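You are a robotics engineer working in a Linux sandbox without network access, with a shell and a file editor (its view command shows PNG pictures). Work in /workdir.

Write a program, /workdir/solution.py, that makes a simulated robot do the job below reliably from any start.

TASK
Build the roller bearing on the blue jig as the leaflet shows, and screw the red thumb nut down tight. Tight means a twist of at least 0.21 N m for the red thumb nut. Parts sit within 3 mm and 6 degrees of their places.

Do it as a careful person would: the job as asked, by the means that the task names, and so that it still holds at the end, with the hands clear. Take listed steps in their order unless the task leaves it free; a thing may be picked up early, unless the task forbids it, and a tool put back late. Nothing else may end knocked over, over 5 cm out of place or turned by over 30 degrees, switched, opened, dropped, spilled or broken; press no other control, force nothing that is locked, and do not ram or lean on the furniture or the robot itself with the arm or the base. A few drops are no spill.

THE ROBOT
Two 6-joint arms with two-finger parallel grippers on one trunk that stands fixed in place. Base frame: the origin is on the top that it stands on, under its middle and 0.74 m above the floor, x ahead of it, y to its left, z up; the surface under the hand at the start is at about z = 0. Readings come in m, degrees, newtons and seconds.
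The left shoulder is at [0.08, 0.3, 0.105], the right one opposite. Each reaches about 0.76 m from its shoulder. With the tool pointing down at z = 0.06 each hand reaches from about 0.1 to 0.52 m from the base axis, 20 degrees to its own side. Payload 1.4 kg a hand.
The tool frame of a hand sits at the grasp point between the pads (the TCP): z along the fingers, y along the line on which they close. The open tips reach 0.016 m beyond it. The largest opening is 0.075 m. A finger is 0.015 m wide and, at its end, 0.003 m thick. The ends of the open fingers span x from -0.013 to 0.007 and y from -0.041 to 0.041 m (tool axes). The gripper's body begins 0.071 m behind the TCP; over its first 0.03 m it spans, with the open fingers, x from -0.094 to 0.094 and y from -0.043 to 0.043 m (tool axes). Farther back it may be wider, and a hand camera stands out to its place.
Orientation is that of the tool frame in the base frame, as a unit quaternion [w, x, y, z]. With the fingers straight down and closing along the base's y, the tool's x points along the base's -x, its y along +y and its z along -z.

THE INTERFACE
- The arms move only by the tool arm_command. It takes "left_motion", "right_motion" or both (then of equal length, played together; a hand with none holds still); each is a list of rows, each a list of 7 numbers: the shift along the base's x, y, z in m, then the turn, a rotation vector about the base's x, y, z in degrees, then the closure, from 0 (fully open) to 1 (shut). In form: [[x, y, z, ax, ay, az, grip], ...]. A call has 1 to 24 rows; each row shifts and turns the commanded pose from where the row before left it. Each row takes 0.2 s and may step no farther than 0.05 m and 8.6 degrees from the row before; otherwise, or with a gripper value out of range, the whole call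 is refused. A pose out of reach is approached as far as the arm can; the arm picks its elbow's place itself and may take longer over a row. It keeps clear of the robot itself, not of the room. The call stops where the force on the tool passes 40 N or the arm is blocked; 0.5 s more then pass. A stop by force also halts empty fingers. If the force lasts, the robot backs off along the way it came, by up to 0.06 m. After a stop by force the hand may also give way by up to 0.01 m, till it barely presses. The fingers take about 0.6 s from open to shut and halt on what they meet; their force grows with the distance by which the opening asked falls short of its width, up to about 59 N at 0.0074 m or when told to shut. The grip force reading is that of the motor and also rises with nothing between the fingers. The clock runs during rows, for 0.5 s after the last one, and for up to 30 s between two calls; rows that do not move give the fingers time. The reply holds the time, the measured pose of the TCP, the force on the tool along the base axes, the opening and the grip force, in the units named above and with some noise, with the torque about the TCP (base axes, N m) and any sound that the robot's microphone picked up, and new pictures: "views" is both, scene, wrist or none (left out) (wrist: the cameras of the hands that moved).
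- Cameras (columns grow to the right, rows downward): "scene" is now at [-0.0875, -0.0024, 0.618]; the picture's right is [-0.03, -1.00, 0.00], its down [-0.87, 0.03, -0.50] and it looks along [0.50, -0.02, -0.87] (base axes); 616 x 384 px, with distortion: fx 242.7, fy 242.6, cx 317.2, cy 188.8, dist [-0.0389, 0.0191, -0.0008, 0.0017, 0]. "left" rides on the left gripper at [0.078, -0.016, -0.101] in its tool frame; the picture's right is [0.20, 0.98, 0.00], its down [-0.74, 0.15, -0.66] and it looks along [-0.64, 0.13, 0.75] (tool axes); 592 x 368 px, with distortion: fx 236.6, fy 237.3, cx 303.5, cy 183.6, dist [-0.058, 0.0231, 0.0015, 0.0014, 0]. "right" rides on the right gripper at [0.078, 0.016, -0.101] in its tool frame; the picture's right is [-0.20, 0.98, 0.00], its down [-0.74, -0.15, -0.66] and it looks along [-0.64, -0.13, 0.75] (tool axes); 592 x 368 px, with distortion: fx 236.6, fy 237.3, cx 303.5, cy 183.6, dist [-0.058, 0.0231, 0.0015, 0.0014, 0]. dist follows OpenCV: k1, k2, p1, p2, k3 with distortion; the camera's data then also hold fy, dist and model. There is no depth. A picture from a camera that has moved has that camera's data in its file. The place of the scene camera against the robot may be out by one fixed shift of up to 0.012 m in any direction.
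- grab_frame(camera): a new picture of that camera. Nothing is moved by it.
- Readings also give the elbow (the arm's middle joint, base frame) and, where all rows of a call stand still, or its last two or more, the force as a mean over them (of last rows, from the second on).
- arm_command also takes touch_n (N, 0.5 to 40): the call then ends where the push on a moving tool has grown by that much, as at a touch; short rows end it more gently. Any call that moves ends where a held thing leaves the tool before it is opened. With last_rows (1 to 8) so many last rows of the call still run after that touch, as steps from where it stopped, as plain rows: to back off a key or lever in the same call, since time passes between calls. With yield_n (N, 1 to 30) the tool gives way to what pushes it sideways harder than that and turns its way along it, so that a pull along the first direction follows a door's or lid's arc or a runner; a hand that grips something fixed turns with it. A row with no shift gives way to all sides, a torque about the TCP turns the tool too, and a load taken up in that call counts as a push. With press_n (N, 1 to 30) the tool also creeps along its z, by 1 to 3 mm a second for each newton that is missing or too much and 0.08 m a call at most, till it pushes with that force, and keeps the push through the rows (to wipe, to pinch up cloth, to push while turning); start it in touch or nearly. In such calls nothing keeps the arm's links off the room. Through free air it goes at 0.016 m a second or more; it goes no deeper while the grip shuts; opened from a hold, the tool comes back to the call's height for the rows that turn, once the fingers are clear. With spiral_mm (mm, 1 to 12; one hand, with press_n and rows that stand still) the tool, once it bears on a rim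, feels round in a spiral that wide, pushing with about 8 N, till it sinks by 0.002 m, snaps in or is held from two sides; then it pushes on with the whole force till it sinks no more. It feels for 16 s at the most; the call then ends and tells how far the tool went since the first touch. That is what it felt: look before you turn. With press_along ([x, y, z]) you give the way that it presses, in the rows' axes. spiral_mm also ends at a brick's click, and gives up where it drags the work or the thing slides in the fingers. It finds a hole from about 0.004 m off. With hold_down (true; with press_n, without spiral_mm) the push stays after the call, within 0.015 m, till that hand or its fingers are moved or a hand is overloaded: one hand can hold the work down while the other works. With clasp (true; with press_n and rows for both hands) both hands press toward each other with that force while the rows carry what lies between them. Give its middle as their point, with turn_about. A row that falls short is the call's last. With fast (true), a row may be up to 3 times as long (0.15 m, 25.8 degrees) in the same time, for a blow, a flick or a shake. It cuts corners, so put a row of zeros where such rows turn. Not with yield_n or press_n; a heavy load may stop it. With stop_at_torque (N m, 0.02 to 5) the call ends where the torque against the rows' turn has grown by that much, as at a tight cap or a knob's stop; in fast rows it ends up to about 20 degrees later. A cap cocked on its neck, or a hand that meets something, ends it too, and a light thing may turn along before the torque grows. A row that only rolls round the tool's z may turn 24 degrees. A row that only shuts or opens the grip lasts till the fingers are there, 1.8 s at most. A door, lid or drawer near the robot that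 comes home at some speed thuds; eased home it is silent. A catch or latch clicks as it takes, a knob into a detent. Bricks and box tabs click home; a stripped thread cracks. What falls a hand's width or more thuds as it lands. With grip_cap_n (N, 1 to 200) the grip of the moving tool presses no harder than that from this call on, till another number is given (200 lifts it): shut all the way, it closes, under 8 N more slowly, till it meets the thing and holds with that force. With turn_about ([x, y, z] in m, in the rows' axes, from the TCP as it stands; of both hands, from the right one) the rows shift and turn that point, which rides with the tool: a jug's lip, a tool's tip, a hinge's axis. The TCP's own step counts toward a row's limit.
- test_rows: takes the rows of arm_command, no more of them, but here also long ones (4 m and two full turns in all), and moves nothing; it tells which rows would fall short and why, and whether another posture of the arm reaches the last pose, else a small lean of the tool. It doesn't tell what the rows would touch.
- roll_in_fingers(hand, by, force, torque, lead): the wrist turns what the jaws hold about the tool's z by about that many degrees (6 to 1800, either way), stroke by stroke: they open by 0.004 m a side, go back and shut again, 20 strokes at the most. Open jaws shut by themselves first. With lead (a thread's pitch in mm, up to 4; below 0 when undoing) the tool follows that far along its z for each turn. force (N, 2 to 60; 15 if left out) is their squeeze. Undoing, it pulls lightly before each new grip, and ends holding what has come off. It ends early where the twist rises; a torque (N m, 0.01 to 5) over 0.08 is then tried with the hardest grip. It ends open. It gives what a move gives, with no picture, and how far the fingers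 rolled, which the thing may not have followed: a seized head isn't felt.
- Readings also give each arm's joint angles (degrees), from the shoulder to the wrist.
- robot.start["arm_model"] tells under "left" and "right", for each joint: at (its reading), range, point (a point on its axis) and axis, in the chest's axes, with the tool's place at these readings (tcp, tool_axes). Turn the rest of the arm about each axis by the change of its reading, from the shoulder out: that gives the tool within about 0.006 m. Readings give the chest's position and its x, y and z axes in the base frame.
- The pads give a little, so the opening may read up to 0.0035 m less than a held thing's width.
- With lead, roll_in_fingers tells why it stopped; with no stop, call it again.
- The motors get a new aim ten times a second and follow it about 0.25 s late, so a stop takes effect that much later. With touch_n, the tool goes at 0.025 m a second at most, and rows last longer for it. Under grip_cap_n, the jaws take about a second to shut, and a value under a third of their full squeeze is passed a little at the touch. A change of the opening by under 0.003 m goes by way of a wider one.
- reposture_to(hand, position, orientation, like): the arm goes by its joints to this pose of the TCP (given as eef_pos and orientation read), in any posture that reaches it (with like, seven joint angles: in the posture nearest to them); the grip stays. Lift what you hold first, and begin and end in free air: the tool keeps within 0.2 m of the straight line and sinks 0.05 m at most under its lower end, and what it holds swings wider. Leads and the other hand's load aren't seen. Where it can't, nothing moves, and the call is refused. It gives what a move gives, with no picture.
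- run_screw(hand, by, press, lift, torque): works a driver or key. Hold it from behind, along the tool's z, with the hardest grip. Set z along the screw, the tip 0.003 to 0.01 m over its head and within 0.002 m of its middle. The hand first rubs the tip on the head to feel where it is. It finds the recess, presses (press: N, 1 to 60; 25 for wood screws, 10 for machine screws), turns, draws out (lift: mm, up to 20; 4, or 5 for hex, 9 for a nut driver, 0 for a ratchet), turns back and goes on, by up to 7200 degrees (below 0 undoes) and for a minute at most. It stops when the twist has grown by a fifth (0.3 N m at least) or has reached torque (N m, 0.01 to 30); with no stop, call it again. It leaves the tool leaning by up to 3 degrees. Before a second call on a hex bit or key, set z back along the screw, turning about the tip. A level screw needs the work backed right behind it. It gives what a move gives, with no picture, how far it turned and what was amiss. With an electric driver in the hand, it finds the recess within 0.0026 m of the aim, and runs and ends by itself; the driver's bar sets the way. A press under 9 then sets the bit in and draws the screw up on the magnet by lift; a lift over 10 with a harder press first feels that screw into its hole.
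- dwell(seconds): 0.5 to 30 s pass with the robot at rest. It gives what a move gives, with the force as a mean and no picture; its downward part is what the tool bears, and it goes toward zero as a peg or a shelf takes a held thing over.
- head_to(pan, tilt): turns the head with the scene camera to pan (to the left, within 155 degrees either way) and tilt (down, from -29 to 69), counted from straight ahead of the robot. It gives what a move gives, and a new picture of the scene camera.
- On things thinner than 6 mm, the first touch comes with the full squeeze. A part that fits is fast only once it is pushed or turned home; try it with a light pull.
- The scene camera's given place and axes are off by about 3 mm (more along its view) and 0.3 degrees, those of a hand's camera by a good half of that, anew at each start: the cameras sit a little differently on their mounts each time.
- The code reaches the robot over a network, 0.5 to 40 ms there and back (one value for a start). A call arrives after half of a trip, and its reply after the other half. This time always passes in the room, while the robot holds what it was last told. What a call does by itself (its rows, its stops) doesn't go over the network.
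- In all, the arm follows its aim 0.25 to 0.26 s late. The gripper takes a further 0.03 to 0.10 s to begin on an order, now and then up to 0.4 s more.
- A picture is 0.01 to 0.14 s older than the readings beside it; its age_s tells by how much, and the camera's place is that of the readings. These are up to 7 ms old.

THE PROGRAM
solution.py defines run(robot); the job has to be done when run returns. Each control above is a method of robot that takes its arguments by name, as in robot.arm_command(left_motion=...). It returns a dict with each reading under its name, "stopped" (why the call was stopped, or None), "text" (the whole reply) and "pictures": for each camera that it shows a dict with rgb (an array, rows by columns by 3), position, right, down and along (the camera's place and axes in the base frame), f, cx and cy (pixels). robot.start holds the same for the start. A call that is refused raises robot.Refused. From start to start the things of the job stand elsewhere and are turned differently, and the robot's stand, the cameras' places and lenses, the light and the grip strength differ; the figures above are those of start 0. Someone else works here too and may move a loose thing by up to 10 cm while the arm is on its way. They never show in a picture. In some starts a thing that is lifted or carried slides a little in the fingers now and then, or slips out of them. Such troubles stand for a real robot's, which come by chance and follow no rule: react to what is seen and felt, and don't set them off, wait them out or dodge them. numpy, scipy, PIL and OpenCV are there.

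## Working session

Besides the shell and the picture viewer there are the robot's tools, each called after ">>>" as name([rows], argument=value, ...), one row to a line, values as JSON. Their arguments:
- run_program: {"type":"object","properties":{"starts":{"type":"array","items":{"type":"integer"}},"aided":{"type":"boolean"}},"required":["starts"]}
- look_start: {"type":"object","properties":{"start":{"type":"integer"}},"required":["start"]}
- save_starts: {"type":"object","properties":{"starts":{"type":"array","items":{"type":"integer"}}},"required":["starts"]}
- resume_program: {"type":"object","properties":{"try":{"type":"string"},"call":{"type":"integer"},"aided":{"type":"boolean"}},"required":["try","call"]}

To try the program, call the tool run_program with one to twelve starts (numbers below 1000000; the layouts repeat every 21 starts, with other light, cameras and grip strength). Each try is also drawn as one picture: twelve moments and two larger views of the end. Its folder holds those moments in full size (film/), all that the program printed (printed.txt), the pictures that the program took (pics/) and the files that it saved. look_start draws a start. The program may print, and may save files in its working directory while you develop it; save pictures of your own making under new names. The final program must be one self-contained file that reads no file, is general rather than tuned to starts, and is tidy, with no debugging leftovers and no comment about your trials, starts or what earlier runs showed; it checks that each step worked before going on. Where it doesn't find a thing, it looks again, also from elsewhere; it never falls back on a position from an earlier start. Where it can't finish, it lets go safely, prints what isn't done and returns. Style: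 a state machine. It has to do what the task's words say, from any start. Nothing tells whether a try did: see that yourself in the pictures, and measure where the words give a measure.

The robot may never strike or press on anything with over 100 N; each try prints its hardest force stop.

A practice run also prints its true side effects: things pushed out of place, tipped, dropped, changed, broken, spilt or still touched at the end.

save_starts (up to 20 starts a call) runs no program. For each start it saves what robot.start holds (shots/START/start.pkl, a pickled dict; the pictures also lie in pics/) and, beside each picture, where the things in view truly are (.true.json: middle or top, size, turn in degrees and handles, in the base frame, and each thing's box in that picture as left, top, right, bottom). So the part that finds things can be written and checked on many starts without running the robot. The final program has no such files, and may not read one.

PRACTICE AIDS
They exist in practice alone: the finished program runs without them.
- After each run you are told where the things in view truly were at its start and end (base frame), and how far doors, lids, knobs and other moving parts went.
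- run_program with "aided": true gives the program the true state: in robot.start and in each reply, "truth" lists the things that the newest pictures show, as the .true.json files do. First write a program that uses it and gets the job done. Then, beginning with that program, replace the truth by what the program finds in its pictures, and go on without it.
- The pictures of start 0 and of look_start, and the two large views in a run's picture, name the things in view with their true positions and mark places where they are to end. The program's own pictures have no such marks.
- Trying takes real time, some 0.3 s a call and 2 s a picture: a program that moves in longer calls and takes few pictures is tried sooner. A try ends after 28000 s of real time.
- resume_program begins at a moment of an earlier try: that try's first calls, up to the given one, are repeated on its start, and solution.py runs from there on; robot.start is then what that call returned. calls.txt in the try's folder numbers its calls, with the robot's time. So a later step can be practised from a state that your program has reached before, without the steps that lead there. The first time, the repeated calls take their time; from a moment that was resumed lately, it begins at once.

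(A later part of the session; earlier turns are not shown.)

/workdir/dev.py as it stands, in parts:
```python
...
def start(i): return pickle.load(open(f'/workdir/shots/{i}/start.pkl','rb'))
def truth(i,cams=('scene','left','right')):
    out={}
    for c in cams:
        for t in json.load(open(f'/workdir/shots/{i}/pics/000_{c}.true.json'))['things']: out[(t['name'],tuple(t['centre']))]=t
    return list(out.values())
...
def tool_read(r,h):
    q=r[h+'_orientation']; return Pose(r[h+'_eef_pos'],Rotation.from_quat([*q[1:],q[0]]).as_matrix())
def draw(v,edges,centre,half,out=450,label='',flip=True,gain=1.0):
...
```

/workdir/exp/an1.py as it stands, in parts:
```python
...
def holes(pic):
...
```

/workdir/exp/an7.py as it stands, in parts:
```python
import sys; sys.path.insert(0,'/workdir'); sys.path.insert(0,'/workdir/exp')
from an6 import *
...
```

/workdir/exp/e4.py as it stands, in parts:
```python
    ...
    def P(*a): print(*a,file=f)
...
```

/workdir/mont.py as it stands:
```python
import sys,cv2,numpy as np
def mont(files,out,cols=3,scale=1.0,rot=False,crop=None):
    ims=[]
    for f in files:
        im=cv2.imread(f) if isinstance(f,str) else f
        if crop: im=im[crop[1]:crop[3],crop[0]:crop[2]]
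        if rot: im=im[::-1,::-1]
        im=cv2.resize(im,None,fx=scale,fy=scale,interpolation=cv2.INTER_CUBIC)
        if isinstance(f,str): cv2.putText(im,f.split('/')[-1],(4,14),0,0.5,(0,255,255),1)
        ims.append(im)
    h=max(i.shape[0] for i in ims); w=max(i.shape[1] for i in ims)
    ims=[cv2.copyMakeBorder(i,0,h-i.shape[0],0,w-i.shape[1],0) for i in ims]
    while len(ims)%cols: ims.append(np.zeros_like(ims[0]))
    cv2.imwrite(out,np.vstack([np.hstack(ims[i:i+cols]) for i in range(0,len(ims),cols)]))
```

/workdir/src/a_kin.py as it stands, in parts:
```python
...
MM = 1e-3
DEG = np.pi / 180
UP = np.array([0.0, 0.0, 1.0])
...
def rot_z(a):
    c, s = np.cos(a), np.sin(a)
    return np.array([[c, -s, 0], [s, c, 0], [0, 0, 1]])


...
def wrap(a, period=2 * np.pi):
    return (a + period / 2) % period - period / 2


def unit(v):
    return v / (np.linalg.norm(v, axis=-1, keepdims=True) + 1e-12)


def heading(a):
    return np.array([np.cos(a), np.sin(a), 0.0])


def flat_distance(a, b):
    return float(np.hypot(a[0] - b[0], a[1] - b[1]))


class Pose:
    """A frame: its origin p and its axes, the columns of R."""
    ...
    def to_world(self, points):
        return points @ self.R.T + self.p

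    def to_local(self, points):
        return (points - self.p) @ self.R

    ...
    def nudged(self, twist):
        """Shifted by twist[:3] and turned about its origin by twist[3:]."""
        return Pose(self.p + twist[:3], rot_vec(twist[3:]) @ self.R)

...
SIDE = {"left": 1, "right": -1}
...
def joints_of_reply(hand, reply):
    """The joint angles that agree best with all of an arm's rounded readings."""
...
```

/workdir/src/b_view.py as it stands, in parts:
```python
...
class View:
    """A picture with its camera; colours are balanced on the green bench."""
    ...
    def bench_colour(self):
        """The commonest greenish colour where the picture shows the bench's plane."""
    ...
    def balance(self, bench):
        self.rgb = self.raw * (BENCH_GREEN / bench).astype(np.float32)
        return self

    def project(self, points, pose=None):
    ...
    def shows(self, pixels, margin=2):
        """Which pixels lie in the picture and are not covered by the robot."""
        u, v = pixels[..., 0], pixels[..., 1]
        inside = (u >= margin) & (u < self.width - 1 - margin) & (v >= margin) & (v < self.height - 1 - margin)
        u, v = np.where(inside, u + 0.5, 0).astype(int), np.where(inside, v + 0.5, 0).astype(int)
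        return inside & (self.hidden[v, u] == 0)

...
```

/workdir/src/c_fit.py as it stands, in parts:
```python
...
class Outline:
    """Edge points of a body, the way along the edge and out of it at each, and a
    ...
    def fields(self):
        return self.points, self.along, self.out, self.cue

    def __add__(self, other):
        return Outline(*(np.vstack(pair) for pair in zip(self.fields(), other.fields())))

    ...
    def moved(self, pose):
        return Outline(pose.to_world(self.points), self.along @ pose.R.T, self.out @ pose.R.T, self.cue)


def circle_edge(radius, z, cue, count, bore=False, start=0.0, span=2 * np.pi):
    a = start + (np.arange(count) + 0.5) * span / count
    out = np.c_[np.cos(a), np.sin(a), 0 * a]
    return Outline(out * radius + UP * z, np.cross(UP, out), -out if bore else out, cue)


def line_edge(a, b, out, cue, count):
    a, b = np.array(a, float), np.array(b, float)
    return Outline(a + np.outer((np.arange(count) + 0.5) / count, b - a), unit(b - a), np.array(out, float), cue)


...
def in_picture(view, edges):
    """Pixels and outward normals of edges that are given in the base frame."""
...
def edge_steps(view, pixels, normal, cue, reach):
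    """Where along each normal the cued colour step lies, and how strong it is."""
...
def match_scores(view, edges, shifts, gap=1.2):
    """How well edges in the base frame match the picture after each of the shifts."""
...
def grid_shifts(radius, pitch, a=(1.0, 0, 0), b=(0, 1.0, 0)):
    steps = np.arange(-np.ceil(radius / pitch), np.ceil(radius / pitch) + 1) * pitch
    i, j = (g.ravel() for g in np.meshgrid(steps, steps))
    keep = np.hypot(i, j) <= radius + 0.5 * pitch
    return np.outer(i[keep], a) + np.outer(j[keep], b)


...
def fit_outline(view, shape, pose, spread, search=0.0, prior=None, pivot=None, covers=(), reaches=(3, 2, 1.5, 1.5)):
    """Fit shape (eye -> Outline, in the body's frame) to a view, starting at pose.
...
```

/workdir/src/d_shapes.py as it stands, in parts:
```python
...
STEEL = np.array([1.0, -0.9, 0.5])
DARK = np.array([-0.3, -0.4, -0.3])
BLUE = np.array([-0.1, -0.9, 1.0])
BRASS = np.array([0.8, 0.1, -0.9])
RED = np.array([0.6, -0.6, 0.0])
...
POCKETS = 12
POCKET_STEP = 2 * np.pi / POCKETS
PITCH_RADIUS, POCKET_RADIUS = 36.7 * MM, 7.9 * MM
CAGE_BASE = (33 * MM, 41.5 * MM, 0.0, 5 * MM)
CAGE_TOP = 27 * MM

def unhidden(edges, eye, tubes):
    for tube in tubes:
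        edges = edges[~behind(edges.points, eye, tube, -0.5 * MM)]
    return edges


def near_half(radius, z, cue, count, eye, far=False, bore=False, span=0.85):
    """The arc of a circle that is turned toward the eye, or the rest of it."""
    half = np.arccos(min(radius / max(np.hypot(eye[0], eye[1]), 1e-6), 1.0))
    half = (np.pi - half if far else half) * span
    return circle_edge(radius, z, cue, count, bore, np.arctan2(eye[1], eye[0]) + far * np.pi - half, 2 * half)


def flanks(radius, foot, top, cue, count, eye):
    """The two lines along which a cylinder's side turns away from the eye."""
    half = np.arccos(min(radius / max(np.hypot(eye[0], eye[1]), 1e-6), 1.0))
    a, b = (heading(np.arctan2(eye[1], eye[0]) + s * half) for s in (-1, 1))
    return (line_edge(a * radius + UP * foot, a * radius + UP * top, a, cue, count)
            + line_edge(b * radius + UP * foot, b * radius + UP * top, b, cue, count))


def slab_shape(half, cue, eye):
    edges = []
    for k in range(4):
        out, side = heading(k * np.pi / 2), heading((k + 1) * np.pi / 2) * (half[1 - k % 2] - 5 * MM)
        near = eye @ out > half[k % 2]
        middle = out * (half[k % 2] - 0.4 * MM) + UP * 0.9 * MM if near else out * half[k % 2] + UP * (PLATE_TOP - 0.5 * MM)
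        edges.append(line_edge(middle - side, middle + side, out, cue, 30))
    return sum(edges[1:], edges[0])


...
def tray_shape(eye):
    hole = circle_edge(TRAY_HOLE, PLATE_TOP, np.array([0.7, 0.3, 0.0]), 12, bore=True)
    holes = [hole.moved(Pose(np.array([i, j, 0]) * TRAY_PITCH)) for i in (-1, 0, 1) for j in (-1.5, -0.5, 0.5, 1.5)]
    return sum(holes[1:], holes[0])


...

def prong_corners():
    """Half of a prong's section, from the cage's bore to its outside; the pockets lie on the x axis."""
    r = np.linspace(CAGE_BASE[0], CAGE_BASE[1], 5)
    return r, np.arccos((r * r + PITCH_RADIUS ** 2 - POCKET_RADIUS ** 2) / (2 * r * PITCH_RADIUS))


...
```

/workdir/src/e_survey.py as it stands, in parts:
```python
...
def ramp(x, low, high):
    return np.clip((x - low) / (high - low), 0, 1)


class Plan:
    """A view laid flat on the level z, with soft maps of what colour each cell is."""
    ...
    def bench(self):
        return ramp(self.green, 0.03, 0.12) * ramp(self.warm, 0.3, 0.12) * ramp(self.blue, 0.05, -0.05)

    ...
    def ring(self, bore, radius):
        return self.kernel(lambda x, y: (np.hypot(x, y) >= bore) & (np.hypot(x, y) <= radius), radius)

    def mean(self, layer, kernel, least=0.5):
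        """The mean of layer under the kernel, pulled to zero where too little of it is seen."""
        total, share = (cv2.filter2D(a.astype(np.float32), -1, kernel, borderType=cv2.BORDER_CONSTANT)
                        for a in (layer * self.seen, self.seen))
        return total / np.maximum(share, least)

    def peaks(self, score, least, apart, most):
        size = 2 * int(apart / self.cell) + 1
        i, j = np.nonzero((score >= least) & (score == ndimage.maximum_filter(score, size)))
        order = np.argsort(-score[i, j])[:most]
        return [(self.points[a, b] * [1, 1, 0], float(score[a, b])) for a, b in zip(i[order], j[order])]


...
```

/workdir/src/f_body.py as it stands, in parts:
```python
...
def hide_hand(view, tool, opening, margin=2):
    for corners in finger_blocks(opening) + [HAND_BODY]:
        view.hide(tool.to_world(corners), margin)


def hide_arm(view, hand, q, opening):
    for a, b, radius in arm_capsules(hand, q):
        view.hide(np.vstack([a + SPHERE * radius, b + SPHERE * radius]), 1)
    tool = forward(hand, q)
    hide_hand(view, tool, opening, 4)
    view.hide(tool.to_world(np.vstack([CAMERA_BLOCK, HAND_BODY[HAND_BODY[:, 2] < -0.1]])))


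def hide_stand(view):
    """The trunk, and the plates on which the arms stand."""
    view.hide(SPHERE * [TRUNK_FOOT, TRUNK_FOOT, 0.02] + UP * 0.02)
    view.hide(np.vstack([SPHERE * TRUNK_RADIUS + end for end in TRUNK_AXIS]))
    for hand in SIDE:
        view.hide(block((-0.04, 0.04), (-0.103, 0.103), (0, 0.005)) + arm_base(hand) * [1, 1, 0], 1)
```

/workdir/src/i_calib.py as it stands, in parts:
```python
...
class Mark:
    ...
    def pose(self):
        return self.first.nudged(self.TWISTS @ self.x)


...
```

>>> run_program(starts=[1])

```text
start 1: the program ran to its end; ended at 50 s after 34 calls; force stops 0; side effects: none; picture: runs/010_start1/film.png
truly, at the start (base frame, m): bearing roller middle [0.2, -0.022, 0.013], turned 37.0 degrees; bearing roller middle [0.229, 0.047, 0.013], turned 94.0 degrees; bearing roller middle [0.439, -0.025, 0.013], turned 6.0 degrees; bearing roller middle [0.551, -0.164, 0.013], turned 70.0 degrees; bearing roller middle [0.398, -0.084, 0.013], turned 27.0 degrees; bearing roller middle [0.108, 0.003, 0.013], turned 28.0 degrees; bearing roller middle [0.115, 0.147, 0.013], turned -97.0 degrees; bearing roller middle [0.411, -0.265, 0.013], turned -48.0 degrees; bearing roller middle [0.24, -0.23, 0.013], turned 154.0 degrees; bearing roller middle [0.297, 0.017, 0.013], turned -137.0 degrees; bearing roller middle [0.158, -0.03, 0.013], turned 67.0 degrees; bearing roller middle [0.402, -0.215, 0.013], turned -143.0 degrees; ribbed inner ring middle [0.194, 0.2, 0.016], turned -9.0 degrees; brass cage middle [0.35, 0.315, 0.013], turned -83.0 degrees; wide outer ring middle [0.374, 0.475, 0.018], turned 77.0 degrees; thin angle ring middle [0.221, 0.383, 0.007], turned 82.0 degrees
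truly, at the end (base frame, m): bearing roller middle [0.2, -0.022, 0.013], turned 37.0 degrees; bearing roller middle [0.229, 0.047, 0.013], turned 94.0 degrees; bearing roller middle [0.439, -0.025, 0.013], turned 6.0 degrees; bearing roller middle [0.551, -0.164, 0.013], turned 70.0 degrees; bearing roller middle [0.398, -0.084, 0.013], turned 27.0 degrees; bearing roller middle [0.108, 0.003, 0.013], turned 28.0 degrees; bearing roller middle [0.115, 0.147, 0.013], turned -97.0 degrees; bearing roller middle [0.411, -0.265, 0.013], turned -48.0 degrees; bearing roller middle [0.24, -0.23, 0.013], turned 154.0 degrees; bearing roller middle [0.297, 0.017, 0.013], turned -137.0 degrees; bearing roller middle [0.158, -0.03, 0.013], turned 67.0 degrees; bearing roller middle [0.402, -0.215, 0.013], turned -143.0 degrees; ribbed inner ring middle [0.194, 0.2, 0.016], turned -9.0 degrees; brass cage middle [0.35, 0.315, 0.013], turned -83.0 degrees; wide outer ring middle [0.374, 0.475, 0.018], turned 77.0 degrees; thin angle ring middle [0.221, 0.383, 0.007], turned 82.0 degrees
```

```bash
cd /workdir; cat runs/010_start1/out.txt
```

```text
A mean [ 0.12  0.29 -0.01 -0.16  0.   -0.07] std [0.06 0.21 0.26 0.12 0.06 0.13] creep [-0.01 -0.    0.01  0.   -0.01 -0.01]
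[[ 0.01  0.01  0.44  0.01  0.12 -0.3 ]
 [ 0.12  0.58 -0.31 -0.27 -0.04 -0.07]
 [ 0.17  0.21  0.14 -0.07  0.   -0.03]
 [ 0.2   0.26 -0.17 -0.32 -0.01  0.06]
 [ 0.12  0.55 -0.27 -0.07 -0.03 -0.19]
 [ 0.09  0.11  0.11 -0.25 -0.04  0.07]]
B mean [ 0.07  0.53  0.34  0.07  0.16 -0.11] std [0.13 0.15 0.38 0.3  0.04 0.12] creep [ 0.01 -0.    0.    0.    0.    0.  ]
[[-0.07  0.51 -0.14 -0.44  0.2  -0.18]
 [-0.02  0.41  0.3  -0.1   0.17 -0.18]
 [-0.07  0.62  0.16  0.02  0.15 -0.29]
 [ 0.14  0.31  1.04  0.52  0.08  0.  ]
 [ 0.24  0.56  0.59  0.3   0.18  0.03]
 [ 0.21  0.79  0.1   0.13  0.15 -0.03]]
C mean [0.18 0.12 0.24 0.03 0.03 0.08] std [0.06 0.1  0.21 0.12 0.04 0.06] creep [-0.08  0.   -0.   -0.    0.01  0.01]
[[ 0.14  0.07  0.37  0.14  0.04  0.15]
 [ 0.08  0.31 -0.14 -0.08  0.11 -0.05]
 [ 0.22  0.15  0.04 -0.17 -0.01  0.09]
 [ 0.2   0.17  0.39  0.08  0.01  0.06]
 [ 0.18  0.    0.34  0.14  0.05  0.11]
 [ 0.28  0.03  0.43  0.08 -0.    0.12]]
D mean [0.16 0.13 0.75 0.26 0.03 0.24] std [0.11 0.11 0.24 0.17 0.07 0.1 ] creep [-0.01 -0.01 -0.01  0.   -0.   -0.  ]
[[-0.06 -0.02  0.75  0.37 -0.    0.14]
 [ 0.28 -0.02  0.61  0.17  0.13  0.17]
 [ 0.12  0.24  0.74  0.19  0.11  0.12]
 [ 0.21  0.18  0.57  0.07 -0.    0.29]
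 [ 0.21  0.19  0.58  0.18 -0.08  0.33]
 [ 0.19  0.21  1.28  0.59 -0.01  0.38]]
```

```bash
cd /workdir && cat > exp/d1.py <<'E'
import sys; sys.path.insert(0,'/workdir')
from dev import *
log=pickle.load(open('runs/006_start0/log.pkl','rb'))
Q={'cage':((0.299,0.31),(4,7,10,13,15)),'outer':((0.414,0.465),(16,18)),'angle':((0.192,0.403),(21,24,26)),'inner':((0.157,0.18),(28,30,32)),'disc':((0.41,0.102),(46,48)),'roller':((0.286,0.178),(51,54)),'nut':((0.347,-0.283),(63,66)),'jig':((0.275,0.075),(35,38,41,44))}
def view(i):
    h,c,r=log[i-1]; v=View(r['pictures'][h]); v.balance(v.bench_colour()); hide_hand(v,tool_read(r,h),r[h+'_gripper_width'],6); return v
if __name__=='__main__':
    L=[]
    for k,i,half in (('cage',7,0.055),('cage',13,0.055),('cage',15,0.055),('outer',16,0.065),('angle',24,0.045),('inner',30,0.045),('disc',46,0.04),('nut',63,0.03)):
        L.append(draw(view(i),[],(*Q[k][0],0.01),half,label=k))
    mont(L,'v/a.png',4)
E
python3 exp/d1.py
```

```text
(no output)
```

View /workdir/v/a.png

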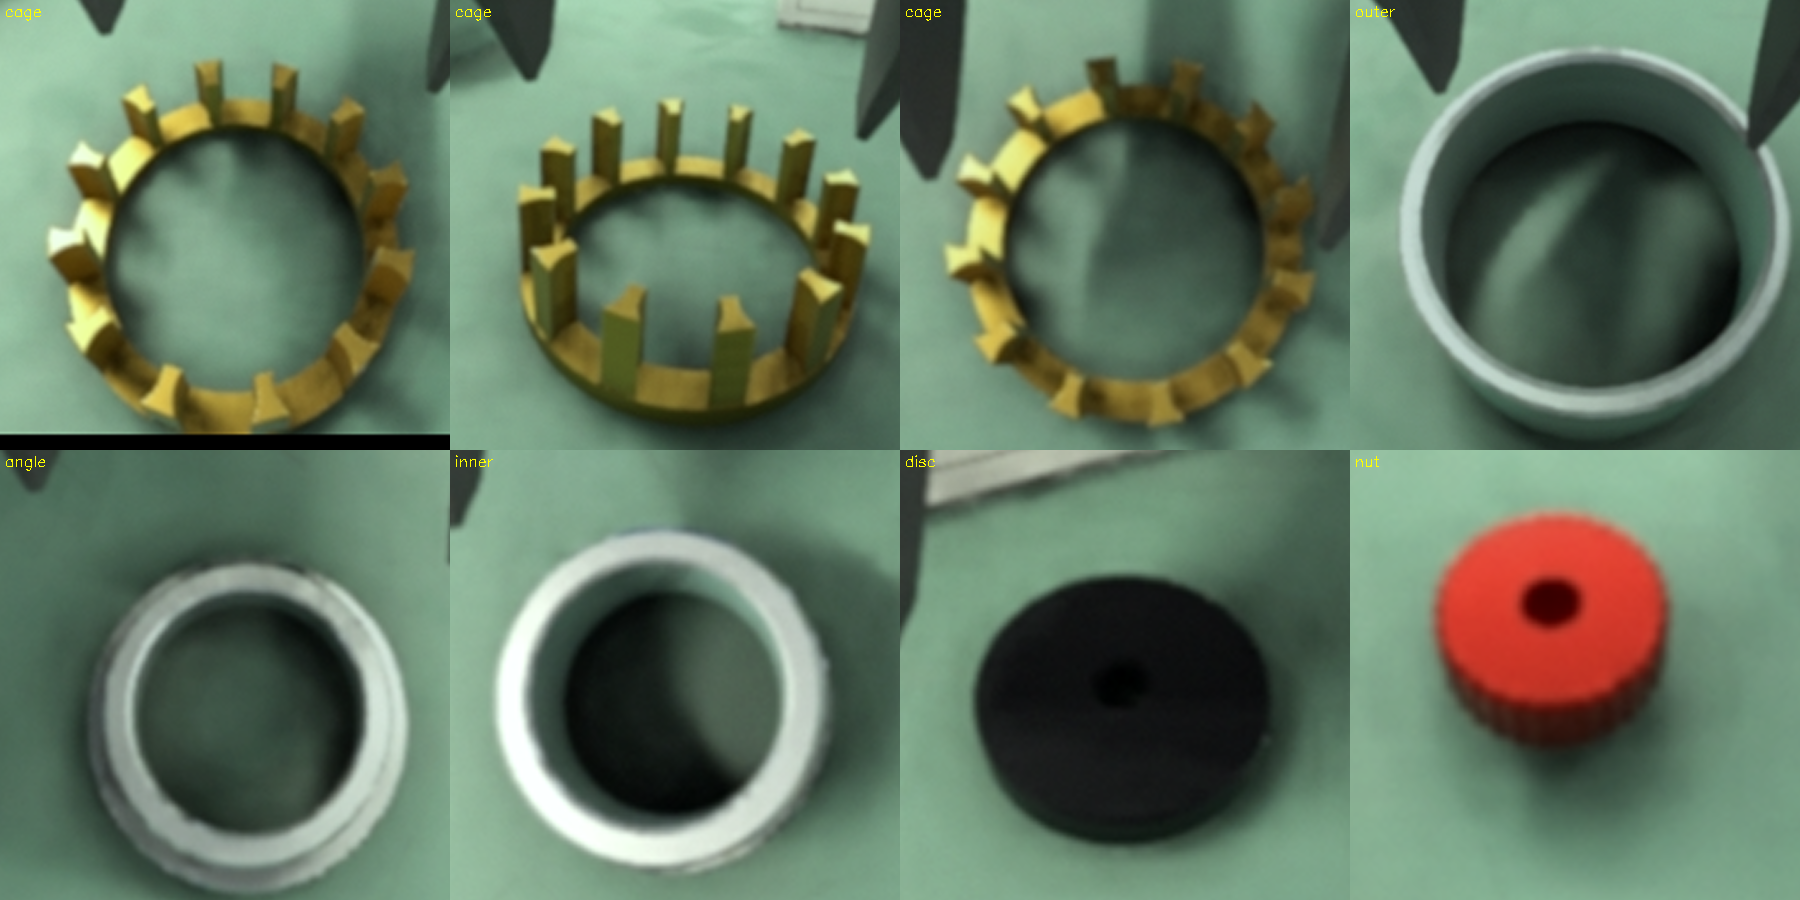

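```bash
cd /workdir && python3 - <<'E'
from dev import *
seen={}
for i in range(21):
    for t in truth(i): seen.setdefault(t['name'],(t['size'],t['foot_top_z'],t['centre'][2]))
print(seen)
s=open('src/d_shapes.py').read()
a=s.index('def prong_corners')
s=s[:a]+'''def in_cage(points):
    r = np.hypot(points[..., 0], points[..., 1])
    turn = wrap(np.arctan2(points[..., 1], points[..., 0]), POCKET_STEP)
    in_pocket = r * r + PITCH_RADIUS ** 2 - 2 * r * PITCH_RADIUS * np.cos(turn) < POCKET_RADIUS ** 2
    return (r > CAGE_BASE[0]) & (r < CAGE_BASE[1]) & ((points[..., 2] <= CAGE_BASE[3]) | ~in_pocket)


def prong_corner(radius, sign):
    """A corner of the prong that stands on the x axis."""
    pocket = np.arccos((radius ** 2 + PITCH_RADIUS ** 2 - POCKET_RADIUS ** 2) / (2 * radius * PITCH_RADIUS))
    return radius * heading(sign * (POCKET_STEP / 2 - pocket))


def cage_shape(eye):
    """The cage's outline against what lies behind it; a pocket lies on its x axis."""
    bore, radius, _, floor = CAGE_BASE
    top = UP * CAGE_TOP
    edges = [near_half(radius, 0.0, BRASS, 40, eye), near_half(radius, floor, BRASS, 40, eye, far=True),
             near_half(bore, floor, BRASS, 40, eye, bore=True)]
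    for k in range(POCKETS):
        frame = Pose(R=rot_z((k + 0.5) * POCKET_STEP))
        corners = frame.to_world(np.array([prong_corner(r, s) for r in (bore, radius) for s in (-1, 1)]))
        aside = unit(np.cross(UP, corners.mean(0) - eye))
        for s in (-1, 1):
            corner = corners[np.argmax(corners @ aside * s)]
            edges.append(line_edge(corner + UP * (floor + 2 * MM), corner + top, aside * s, BRASS, 7))
        edges.append(line_edge(corners[0] + top, corners[1] + top, -frame.R[:, 0], BRASS, 2))
        edges.append(line_edge(corners[2] + top, corners[3] + top, frame.R[:, 0], BRASS, 4))
    edges = joined(edges)
    beside = edges.points + 1.5 * MM * edges.out
    levels = (np.linspace(0, CAGE_TOP, 19)[:, None] - beside[:, 2]) / (eye[2] - beside[:, 2])
    return edges[~in_cage(beside + levels[..., None] * (eye - beside)).any(0)]


def ring_top(dims, count):
    bore, radius, z = dims
    return circle_edge(radius, z, STEEL, count) + circle_edge(bore, z, STEEL, count, bore=True)


INNER_FACE = np.array([22.8, 29, 30.5]) * MM
ANGLE_FACE = np.array([22.8, 29, 13.5]) * MM
OUTER_FACE = np.array([44.8, 49.5, 35.5]) * MM
ROLLER_FACE = np.array([7.27, 24.4]) * MM
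DISC_FACE = np.array([27, 9.7]) * MM
NUT_FACE = np.array([4, 16, 15.5]) * MM


def inner_ring_shape(eye):
    return ring_top(INNER_FACE, 48)


def angle_ring_shape(eye):
    flange = near_half(32.2 * MM, 4.5 * MM, STEEL, 36, eye, span=1.3)
    return flange + circle_edge(ANGLE_FACE[0], ANGLE_FACE[2], STEEL, 48, bore=True)


def outer_ring_shape(eye):
    return ring_top(OUTER_FACE, 72)


def roller_shape(eye):
    return circle_edge(*ROLLER_FACE, STEEL, 24)


def disc_shape(eye):
    return near_half(*DISC_FACE, DARK, 40, eye, far=True, span=1) + near_half(DISC_FACE[0], 0.5 * MM, DARK, 24, eye)


def nut_shape(eye):
    bore, radius, z = NUT_FACE
    return circle_edge(radius, z, RED, 40) + circle_edge(bore, z, RED, 12, bore=True)
'''
s=s.replace('return sum(edges[1:], edges[0])','return joined(edges)').replace('return sum(holes[1:], holes[0])','return joined(holes)')
open('src/d_shapes.py','w').write(s)
s=open('src/c_fit.py').read()
s=s.replace("        return Outline(*(np.vstack(pair) for pair in zip(self.fields(), other.fields())))","        return joined([self, other])")
s=s.replace("def circle_edge(",'''def joined(outlines):
    return Outline(*(np.vstack(parts) for parts in zip(*(outline.fields() for outline in outlines))))


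def circle_edge(''')
open('src/c_fit.py','w').write(s)
E
cat > exp/d2.py <<'E'
import sys; sys.path.insert(0,'/workdir'); sys.path.insert(0,'/workdir/exp')
from dev import *
import dev
from d1 import Q,log,view
def dims(kind,shape,get,put,fixed,z0=0.0,yaws=(0,)):
    V=[view(i) for i in Q[kind][1]]; P=[]
    for v in V:
        best=None
        for y in yaws:
            f=fit_outline(v,shape,Pose([*Q[kind][0],z0],rot_z(y)),[0.01]*3+[0.04,0.04,0.1 if len(yaws)>1 else 1e-4],search=0.015,reaches=(6,4,3,2,1.5))
            if best is None or f.count>best.count: best=f
        P.append(best.pose)
    for it in range(4):
        M=[]
        for v,p in zip(V,P):
            eye=p.to_local(v.pose.p); e=shape(eye); px,n=in_picture(v,e.moved(p)); off,st=edge_steps(v,px,n,e.cue,2); ok=(st>0.05)&v.shows(px); M.append((eye,e,px+n*off[:,None],n,ok))
        x0=get(); k=len(x0)
        # sensitivities by nearest-point matching
        S=[]
        for (eye,e,q,n,ok) in M:
            cols=[]
            for j in range(k):
                x=x0.copy(); x[j]+=1e-6; put(x); e2=shape(eye); put(x0)
                cols.append((e2.points-e.points)/1e-6 if len(e2)==len(e) else 0*e.points)
            S.append(np.array(cols))
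        def res(x):
            o=[]
            for v,p,(eye,e,q,n,ok),s,t in zip(V,P,M,S,x[k:].reshape(-1,6)):
                pp=p.nudged(t); o+=[((v.project(pp.to_world(e.points+np.tensordot(x[:k],s,1)))-q)*n).sum(1)[ok],[(pp.p[2]-z0)/0.004,t[5]*10],pp.R[:2,2]/0.03]
            return np.concatenate(o+[x[:k]*np.where(fixed,1e6,100)])
        s=least_squares(res,np.zeros(k+6*len(V)),loss='soft_l1',f_scale=0.3,x_scale=1e-3); put(x0+s.x[:k]); P=[p.nudged(t) for p,t in zip(P,s.x[k:].reshape(-1,6))]
    print(kind,(get()*1e3).round(2),'med',np.median(abs(s.fun)).round(2),[(round(p.p[2]*1e3,1),round(p.tilt/DEG,1),round(m[4].mean(),2)) for p,m in zip(P,M)])
    return [draw(v,[shape(p.to_local(v.pose.p)).moved(p)],p.p+[0,0,0.01],{'cage':0.055,'outer':0.065,'nut':0.025,'roller':0.025}.get(kind,0.042),label=kind) for v,p in zip(V,P)]
def arr(name):
    return (lambda: getattr(dev,name).copy()),(lambda x: setattr(dev,name,x.copy()))
def cget(): return np.array([*np.array(dev.CAGE_BASE)[[0,1,3]],dev.CAGE_TOP,dev.POCKET_RADIUS,dev.PITCH_RADIUS])
def cput(x): dev.CAGE_BASE=(x[0],x[1],0.0,x[2]); dev.CAGE_TOP,dev.POCKET_RADIUS,dev.PITCH_RADIUS=x[3:]
L=[]
L+=dims('cage',cage_shape,cget,cput,[0,1,0,0,0,0],yaws=np.arange(0,30,5)*DEG)[1:4:2]
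L+=dims('outer',outer_ring_shape,*arr('OUTER_FACE'),[0,1,1])[:1]
L+=dims('inner',inner_ring_shape,*arr('INNER_FACE'),[0,0,1])[:1]
L+=dims('angle',angle_ring_shape,*arr('ANGLE_FACE'),[0,0,0])[:1]
L+=dims('disc',disc_shape,*arr('DISC_FACE'),[1,0])[:1]
L+=dims('nut',nut_shape,*arr('NUT_FACE'),[0,1,1])[:2]
mont(L,'v/a.png',4)
E
python3 exp/d2.py
```

```text
{'bearing roller': ([0.015, 0.015, 0.025], [0.0, 0.025], 0.013), 'ribbed inner ring': ([0.065, 0.065, 0.031], [0.0, 0.031], 0.016), 'brass cage': ([0.083, 0.083, 0.027], [0.0, 0.027], 0.013), 'wide outer ring': ([0.1, 0.1, 0.036], [0.0, 0.036], 0.018), 'clamp disc': ([0.054, 0.054, 0.01], [0.0, 0.01], 0.005), 'thin angle ring': ([0.065, 0.065, 0.014], [0.0, 0.014], 0.007)}
cage [33.25 41.5   5.05 25.48  8.65 36.44] med 0.27 [(np.float64(-2.6), 2.1, np.float64(0.81)), (np.float64(-1.9), 2.4, np.float64(0.84)), (np.float64(-2.3), 1.9, np.float64(0.84)), (np.float64(-4.9), 1.7, np.float64(0.86)), (np.float64(3.0), 6.5, np.float64(0.86))]
outer [44.4 49.5 35.5] med 0.35 [(np.float64(-2.5), 1.2, np.float64(0.9)), (np.float64(-5.9), 0.6, np.float64(0.94))]
inner [22.63 28.46 30.5 ] med 0.3 [(np.float64(-0.1), 0.5, np.float64(0.5)), (np.float64(1.8), 2.8, np.float64(1.0)), (np.float64(-1.9), 2.8, np.float64(0.92))]
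angle [22.43 29.   14.75] med 0.09 [(np.float64(-1.1), 0.0, np.float64(0.3)), (np.float64(-0.6), 0.4, np.float64(1.0)), (np.float64(1.9), 0.1, np.float64(1.0))]
disc [27.   6.5] med 0.12 [(np.float64(-1.3), 0.4, np.float64(0.95)), (np.float64(-3.4), 0.7, np.float64(0.97))]
nut [ 4.01 16.   15.5 ] med 0.24 [(np.float64(-4.0), 1.1, np.float64(1.0)), (np.float64(-7.9), 9.4, np.float64(0.38))]
```

View /workdir/v/a.png

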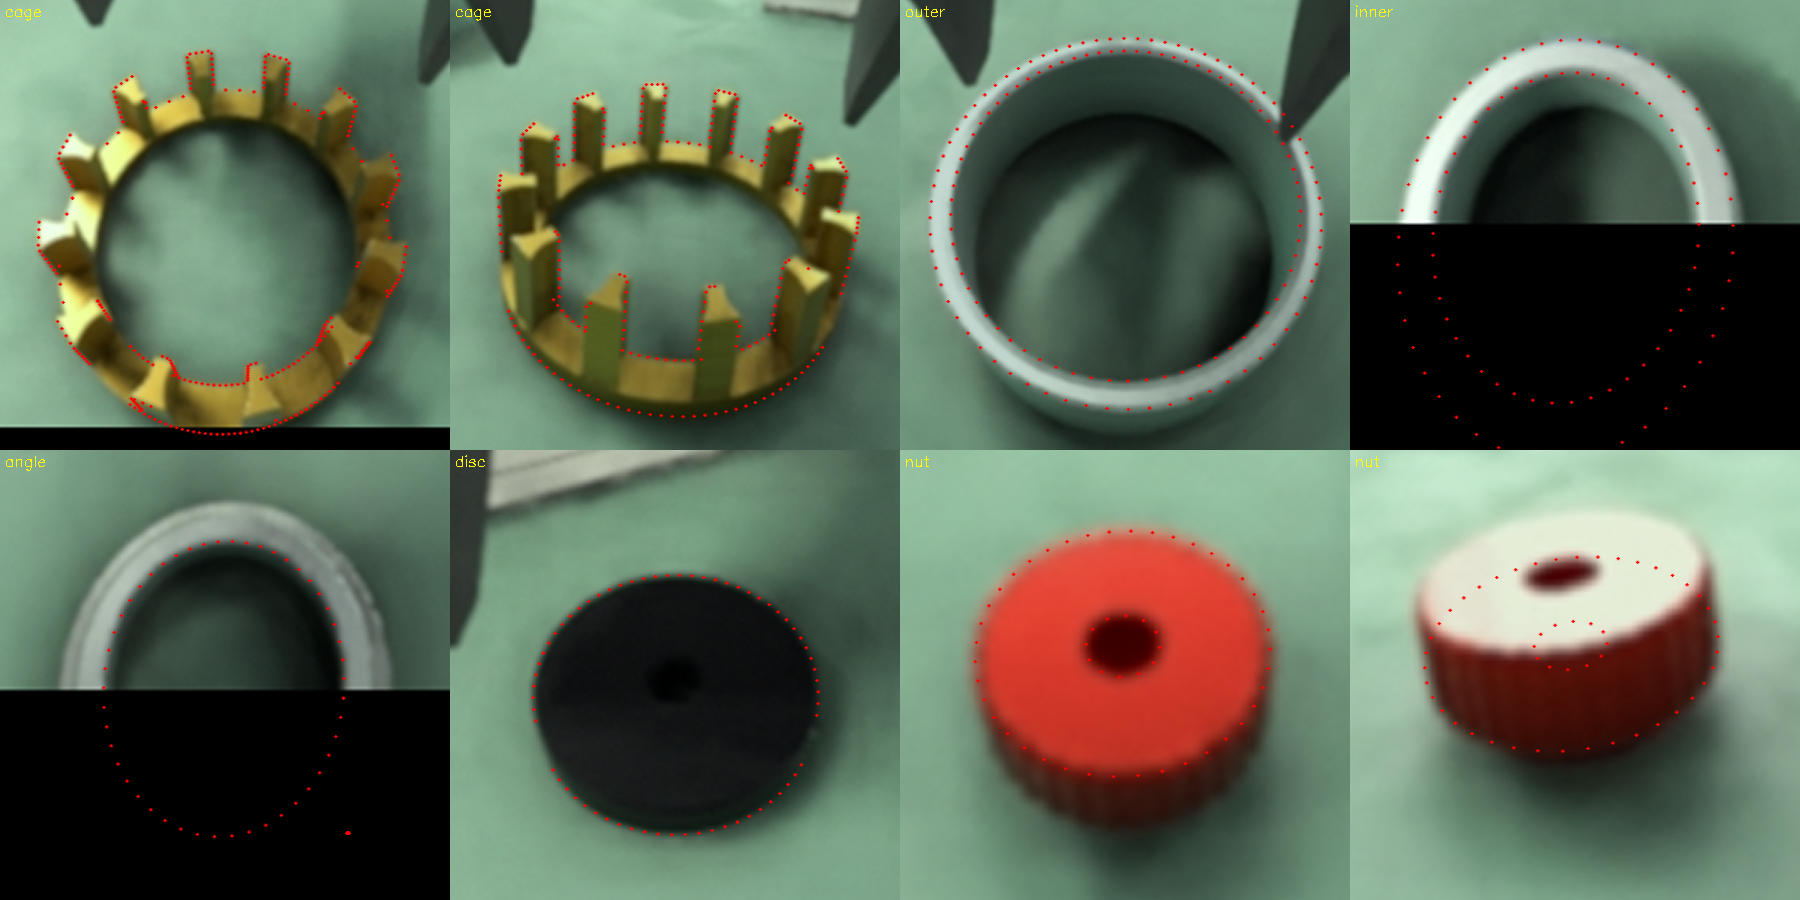

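```bash
cd /workdir && python3 - <<'E'
s=open('src/d_shapes.py').read()
a=s.index('def ring_top')
s=s[:a]+'''def inner_ring_shape(eye):
    flange = unhidden(near_half(32.2 * MM, 4.7 * MM, STEEL, 20, eye, span=0.7), eye, [(0, 29.3 * MM, 0, 31 * MM)])
    return flange + circle_edge(28.5 * MM, 30.7 * MM, STEEL, 48) + circle_edge(22.6 * MM, 30.3 * MM, STEEL, 40, bore=True)


def angle_ring_shape(eye):
    return near_half(32.2 * MM, 4.5 * MM, STEEL, 40, eye, span=1.3) + circle_edge(22.5 * MM, 13.5 * MM, STEEL, 40, bore=True)


def outer_ring_shape(eye):
    return circle_edge(49.5 * MM, 35.5 * MM, STEEL, 72) + circle_edge(44.4 * MM, 35 * MM, STEEL, 72, bore=True)


def roller_shape(eye):
    return circle_edge(7.27 * MM, 24.4 * MM, STEEL, 24)


def disc_shape(eye):
    return near_half(27 * MM, 9 * MM, BLACK, 40, eye, far=True, span=1) + near_half(27 * MM, 2 * MM, BLACK, 24, eye)


def nut_shape(eye):
    return (near_half(15.9 * MM, 15.7 * MM, STEEL, 26, eye, far=True, span=1) + flanks(16 * MM, 3 * MM, 14 * MM, RED, 4, eye)
            + near_half(16 * MM, 0.5 * MM, RED, 16, eye) + circle_edge(4 * MM, 15.8 * MM, -DARK, 12, bore=True))
'''
s=s.replace("BLUE = np","BLACK = np.array([0.5, -1.4, 0.5])\nBLUE = np").replace("36.7 * MM, 7.9 * MM","36.75 * MM, 8.4 * MM").replace("CAGE_BASE = (33 * MM","CAGE_BASE = (33.2 * MM").replace("CAGE_TOP = 27 * MM","CAGE_TOP = 26 * MM")
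open('src/d_shapes.py','w').write(s)
E
cat > src/j_parts.py <<'E'


# --------------------------------------------------------------------------
# The loose parts
# --------------------------------------------------------------------------


class Kind:
    """A kind of part: its size and mass, and how it looks from above.

    face is (bore, radius, height) of the flat ring by which it is spotted,
    beside a pair of radii between which the bench shows, cue its colour.
    """

    def __init__(self, name, radius, height, mass, shape, face, beside, cue, turns=(0.0,)):
        self.name, self.radius, self.height, self.mass = name, radius * MM, height * MM, mass
        self.shape, self.face, self.beside = shape, np.array(face) * MM, np.array(beside) * MM
        self.cue, self.turns = cue, turns


INNER = Kind("inner ring", 32.5, 31, 0.29, inner_ring_shape, (23, 28.5, 31), (35, 42), STEEL)
CAGE = Kind("cage", 41.5, 27, 0.15, cage_shape, (32, 43, 12), (54, 62), BRASS, np.arange(0, 30, 5) * DEG)
ROLLER = Kind("roller", 7.5, 25, 0.035, roller_shape, (0, 6, 25), (11, 17), STEEL)
OUTER = Kind("outer ring", 50, 36, 0.47, outer_ring_shape, (45, 49.5, 36), (53, 59), STEEL)
ANGLE = Kind("angle ring", 32.5, 14, 0.14, angle_ring_shape, (23, 30, 12), (36, 43), STEEL)
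DISC = Kind("clamp disc", 27, 10, 0.17, disc_shape, (6, 23, 8), (32, 38), BLACK)
NUT = Kind("thumb nut", 16, 16, 0.03, nut_shape, (5, 14, 12), (24, 30), RED)


class Part:
    """A part as it was last seen; pose is that of the middle of its foot."""

    def __init__(self, kind, pose, merit=1.0):
        self.kind, self.pose, self.merit = kind, pose, merit


def spot(view, kind, middle, half, most):
    """The places in a view, best first, where the colours suggest a kind of part."""
    plan = Plan(view, kind.face[2], middle, half)
    level = plan.rgb @ kind.cue
    inside, beside = plan.ring(*kind.face[:2]), plan.ring(*kind.beside)
    shares = [plan.mean(np.ones(level.shape), kernel, 1.0) * plan.share(kernel) for kernel in (inside, beside)]
    step = plan.mean(level, inside, 0.01) - plan.mean(level, beside, 0.01)
    score = step * ramp(plan.mean(plan.bench(), beside, 0.01), 0.15, 0.45) * (np.minimum(*shares) > 0.4)
    return [place for place, _ in plan.peaks(score, 0.04, max(kind.radius / 2, 0.012), most)]


def fit_part(view, kind, place, search=4 * MM):
    """The best fit of a part that stands on the bench near place."""
    poses = [Pose(place, rot_z(turn)) for turn in kind.turns]
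    if len(poses) > 1:
        shifts = grid_shifts(search + 2 * MM, 1.5 * MM)
        poses = [max(poses, key=lambda p: match_scores(view, kind.shape(p.to_local(view.pose.p)).moved(p), shifts).max())]
    spread = np.array([8 * MM, 8 * MM, 1.5 * MM, 0.01, 0.01, 0.1 if len(kind.turns) > 1 else 1e-4])
    return fit_outline(view, kind.shape, poses[0], spread, search, reaches=(2.5, 1.5, 1.5))
E
python3 - <<'E'
s=open('/workdir/src/e_survey.py').read()
s=s.replace('''    def mean(self, layer, kernel, least=0.5):
        """The mean of layer under the kernel, pulled to zero where too little of it is seen."""
        total, share = (cv2.filter2D(a.astype(np.float32), -1, kernel, borderType=cv2.BORDER_CONSTANT)
                        for a in (layer * self.seen, self.seen))
        return total / np.maximum(share, least)
''','''    def total(self, layer, kernel):
        return cv2.filter2D((layer * self.seen).astype(np.float32), -1, kernel, borderType=cv2.BORDER_CONSTANT)

    def mean(self, layer, kernel, least=0.5):
        """The mean of layer under the kernel, pulled to zero where too little of it is seen."""
        return self.total(layer, kernel) / np.maximum(self.total(1, kernel), least)
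''')
open('/workdir/src/e_survey.py','w').write(s)
s=open('/workdir/src/j_parts.py').read()
s=s.replace("shares = [plan.mean(np.ones(level.shape), kernel, 1.0) * plan.share(kernel) for kernel in (inside, beside)]","shares = [plan.total(1, kernel) for kernel in (inside, beside)]")
s=s.replace("return [place for place, _ in plan.peaks(score, 0.04, max(kind.radius / 2, 0.012), most)]","return plan.peaks(score, 0.04, max(kind.radius / 2, 0.012), most)")
open('/workdir/src/j_parts.py','w').write(s)
E
cat > exp/t3.py <<'E'
import sys; sys.path.insert(0,'/workdir')
from dev import *
NAMES={'bearing roller':ROLLER,'ribbed inner ring':INNER,'brass cage':CAGE,'wide outer ring':OUTER,'clamp disc':DISC,'thin angle ring':ANGLE,'red thumb nut':NUT}
def scene(r):
    v=View(r['pictures']['scene']); v.balance(v.bench_colour()); hide_stand(v)
    for h in SIDE: hide_arm(v,h,joints_of_reply(h,r),0.075)
    return v
if __name__=='__main__':
  import collections; R=collections.defaultdict(list)
  for i in range(21):
    v=scene(start(i)); T=truth(i)
    for k in NAMES.values():
        for p,s in spot(v,k,(0.4,0),(0.5,0.7),18 if k is ROLLER else 3):
            f=fit_part(v,k,p)
            near=min(T,key=lambda t:flat_distance(t['centre'],f.pose.p)-t['size'][0]/2); d=flat_distance(near['centre'],f.pose.p)
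            lab=NAMES[near['name']].name if d<0.03 else ('on part' if d<near['size'][0]/2+0.03 else 'other')
            R[k.name,lab].append((s,f.support,f.count,i))
  for key in sorted(R):
    a=np.array(R[key]); print(key,len(a),'score',np.percentile(a[:,0],[0,10,50,90,100]).round(2),'support',np.percentile(a[:,1],[0,10,50,90,100]).round(2))
E
time python3 exp/t3.py
```

```text
('angle ring', 'angle ring') 10 score [0.17 0.19 0.23 0.28 0.31] support [0.89 0.91 0.98 1.   1.  ]
('angle ring', 'inner ring') 16 score [0.16 0.17 0.21 0.3  0.35] support [0.44 0.56 0.61 0.65 0.7 ]
('angle ring', 'on part') 1 score [0.33 0.33 0.33 0.33 0.33] support [0.59 0.59 0.59 0.59 0.59]
('angle ring', 'other') 36 score [0.12 0.13 0.15 0.18 0.19] support [0.12 0.14 0.2  0.26 0.34]
('cage', 'cage') 12 score [0.19 0.2  0.21 0.24 0.26] support [0.75 0.88 0.93 0.97 0.97]
('cage', 'other') 51 score [0.17 0.19 0.2  0.21 0.22] support [0.14 0.16 0.21 0.25 0.27]
('clamp disc', 'clamp disc') 3 score [0.22 0.22 0.24 0.26 0.27] support [1. 1. 1. 1. 1.]
('clamp disc', 'inner ring') 6 score [0.14 0.18 0.23 0.24 0.25] support [0.45 0.45 0.46 0.57 0.59]
('clamp disc', 'on part') 3 score [0.2  0.2  0.23 0.27 0.28] support [0.56 0.58 0.63 0.71 0.73]
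('clamp disc', 'other') 51 score [0.16 0.21 0.26 0.34 0.38] support [0.28 0.38 0.56 1.   1.  ]
('inner ring', 'angle ring') 11 score [0.15 0.18 0.24 0.28 0.33] support [0.7  0.71 0.77 0.83 0.84]
('inner ring', 'inner ring') 17 score [0.17 0.18 0.23 0.34 0.37] support [0.9  0.92 0.96 1.   1.  ]
('inner ring', 'other') 35 score [0.12 0.13 0.14 0.17 0.19] support [0.17 0.18 0.2  0.24 0.31]
('outer ring', 'angle ring') 2 score [0.1 0.1 0.1 0.1 0.1] support [0.19 0.2  0.26 0.31 0.33]
('outer ring', 'inner ring') 2 score [0.08 0.08 0.08 0.08 0.08] support [0.18 0.18 0.19 0.2  0.2 ]
('outer ring', 'on part') 2 score [0.08 0.08 0.09 0.09 0.1 ] support [0.18 0.2  0.27 0.33 0.35]
('outer ring', 'other') 47 score [0.07 0.07 0.08 0.1  0.13] support [0.11 0.14 0.17 0.28 0.41]
('outer ring', 'outer ring') 10 score [0.13 0.17 0.23 0.27 0.3 ] support [0.95 0.97 1.   1.   1.  ]
('roller', 'angle ring') 17 score [0.18 0.2  0.22 0.28 0.3 ] support [0.42 0.46 0.58 0.82 0.88]
('roller', 'cage') 2 score [0.18 0.19 0.19 0.2  0.2 ] support [0.92 0.92 0.92 0.92 0.92]
('roller', 'inner ring') 32 score [0.16 0.18 0.21 0.28 0.29] support [0.33 0.38 0.5  0.75 0.96]
('roller', 'on part') 40 score [0.15 0.16 0.19 0.25 0.31] support [0.33 0.38 0.6  0.88 0.96]
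('roller', 'other') 45 score [0.15 0.17 0.2  0.27 0.35] support [0.38 0.46 0.54 0.77 0.88]
('roller', 'roller') 242 score [0.16 0.21 0.3  0.4  0.52] support [0.88 1.   1.   1.   1.  ]
('thumb nut', 'other') 63 score [0.09 0.1  0.11 0.4  0.45] support [0.21 0.28 0.45 0.79 0.94]
real	1m17.069s
user	1m13.042s
sys	0m3.801s
```

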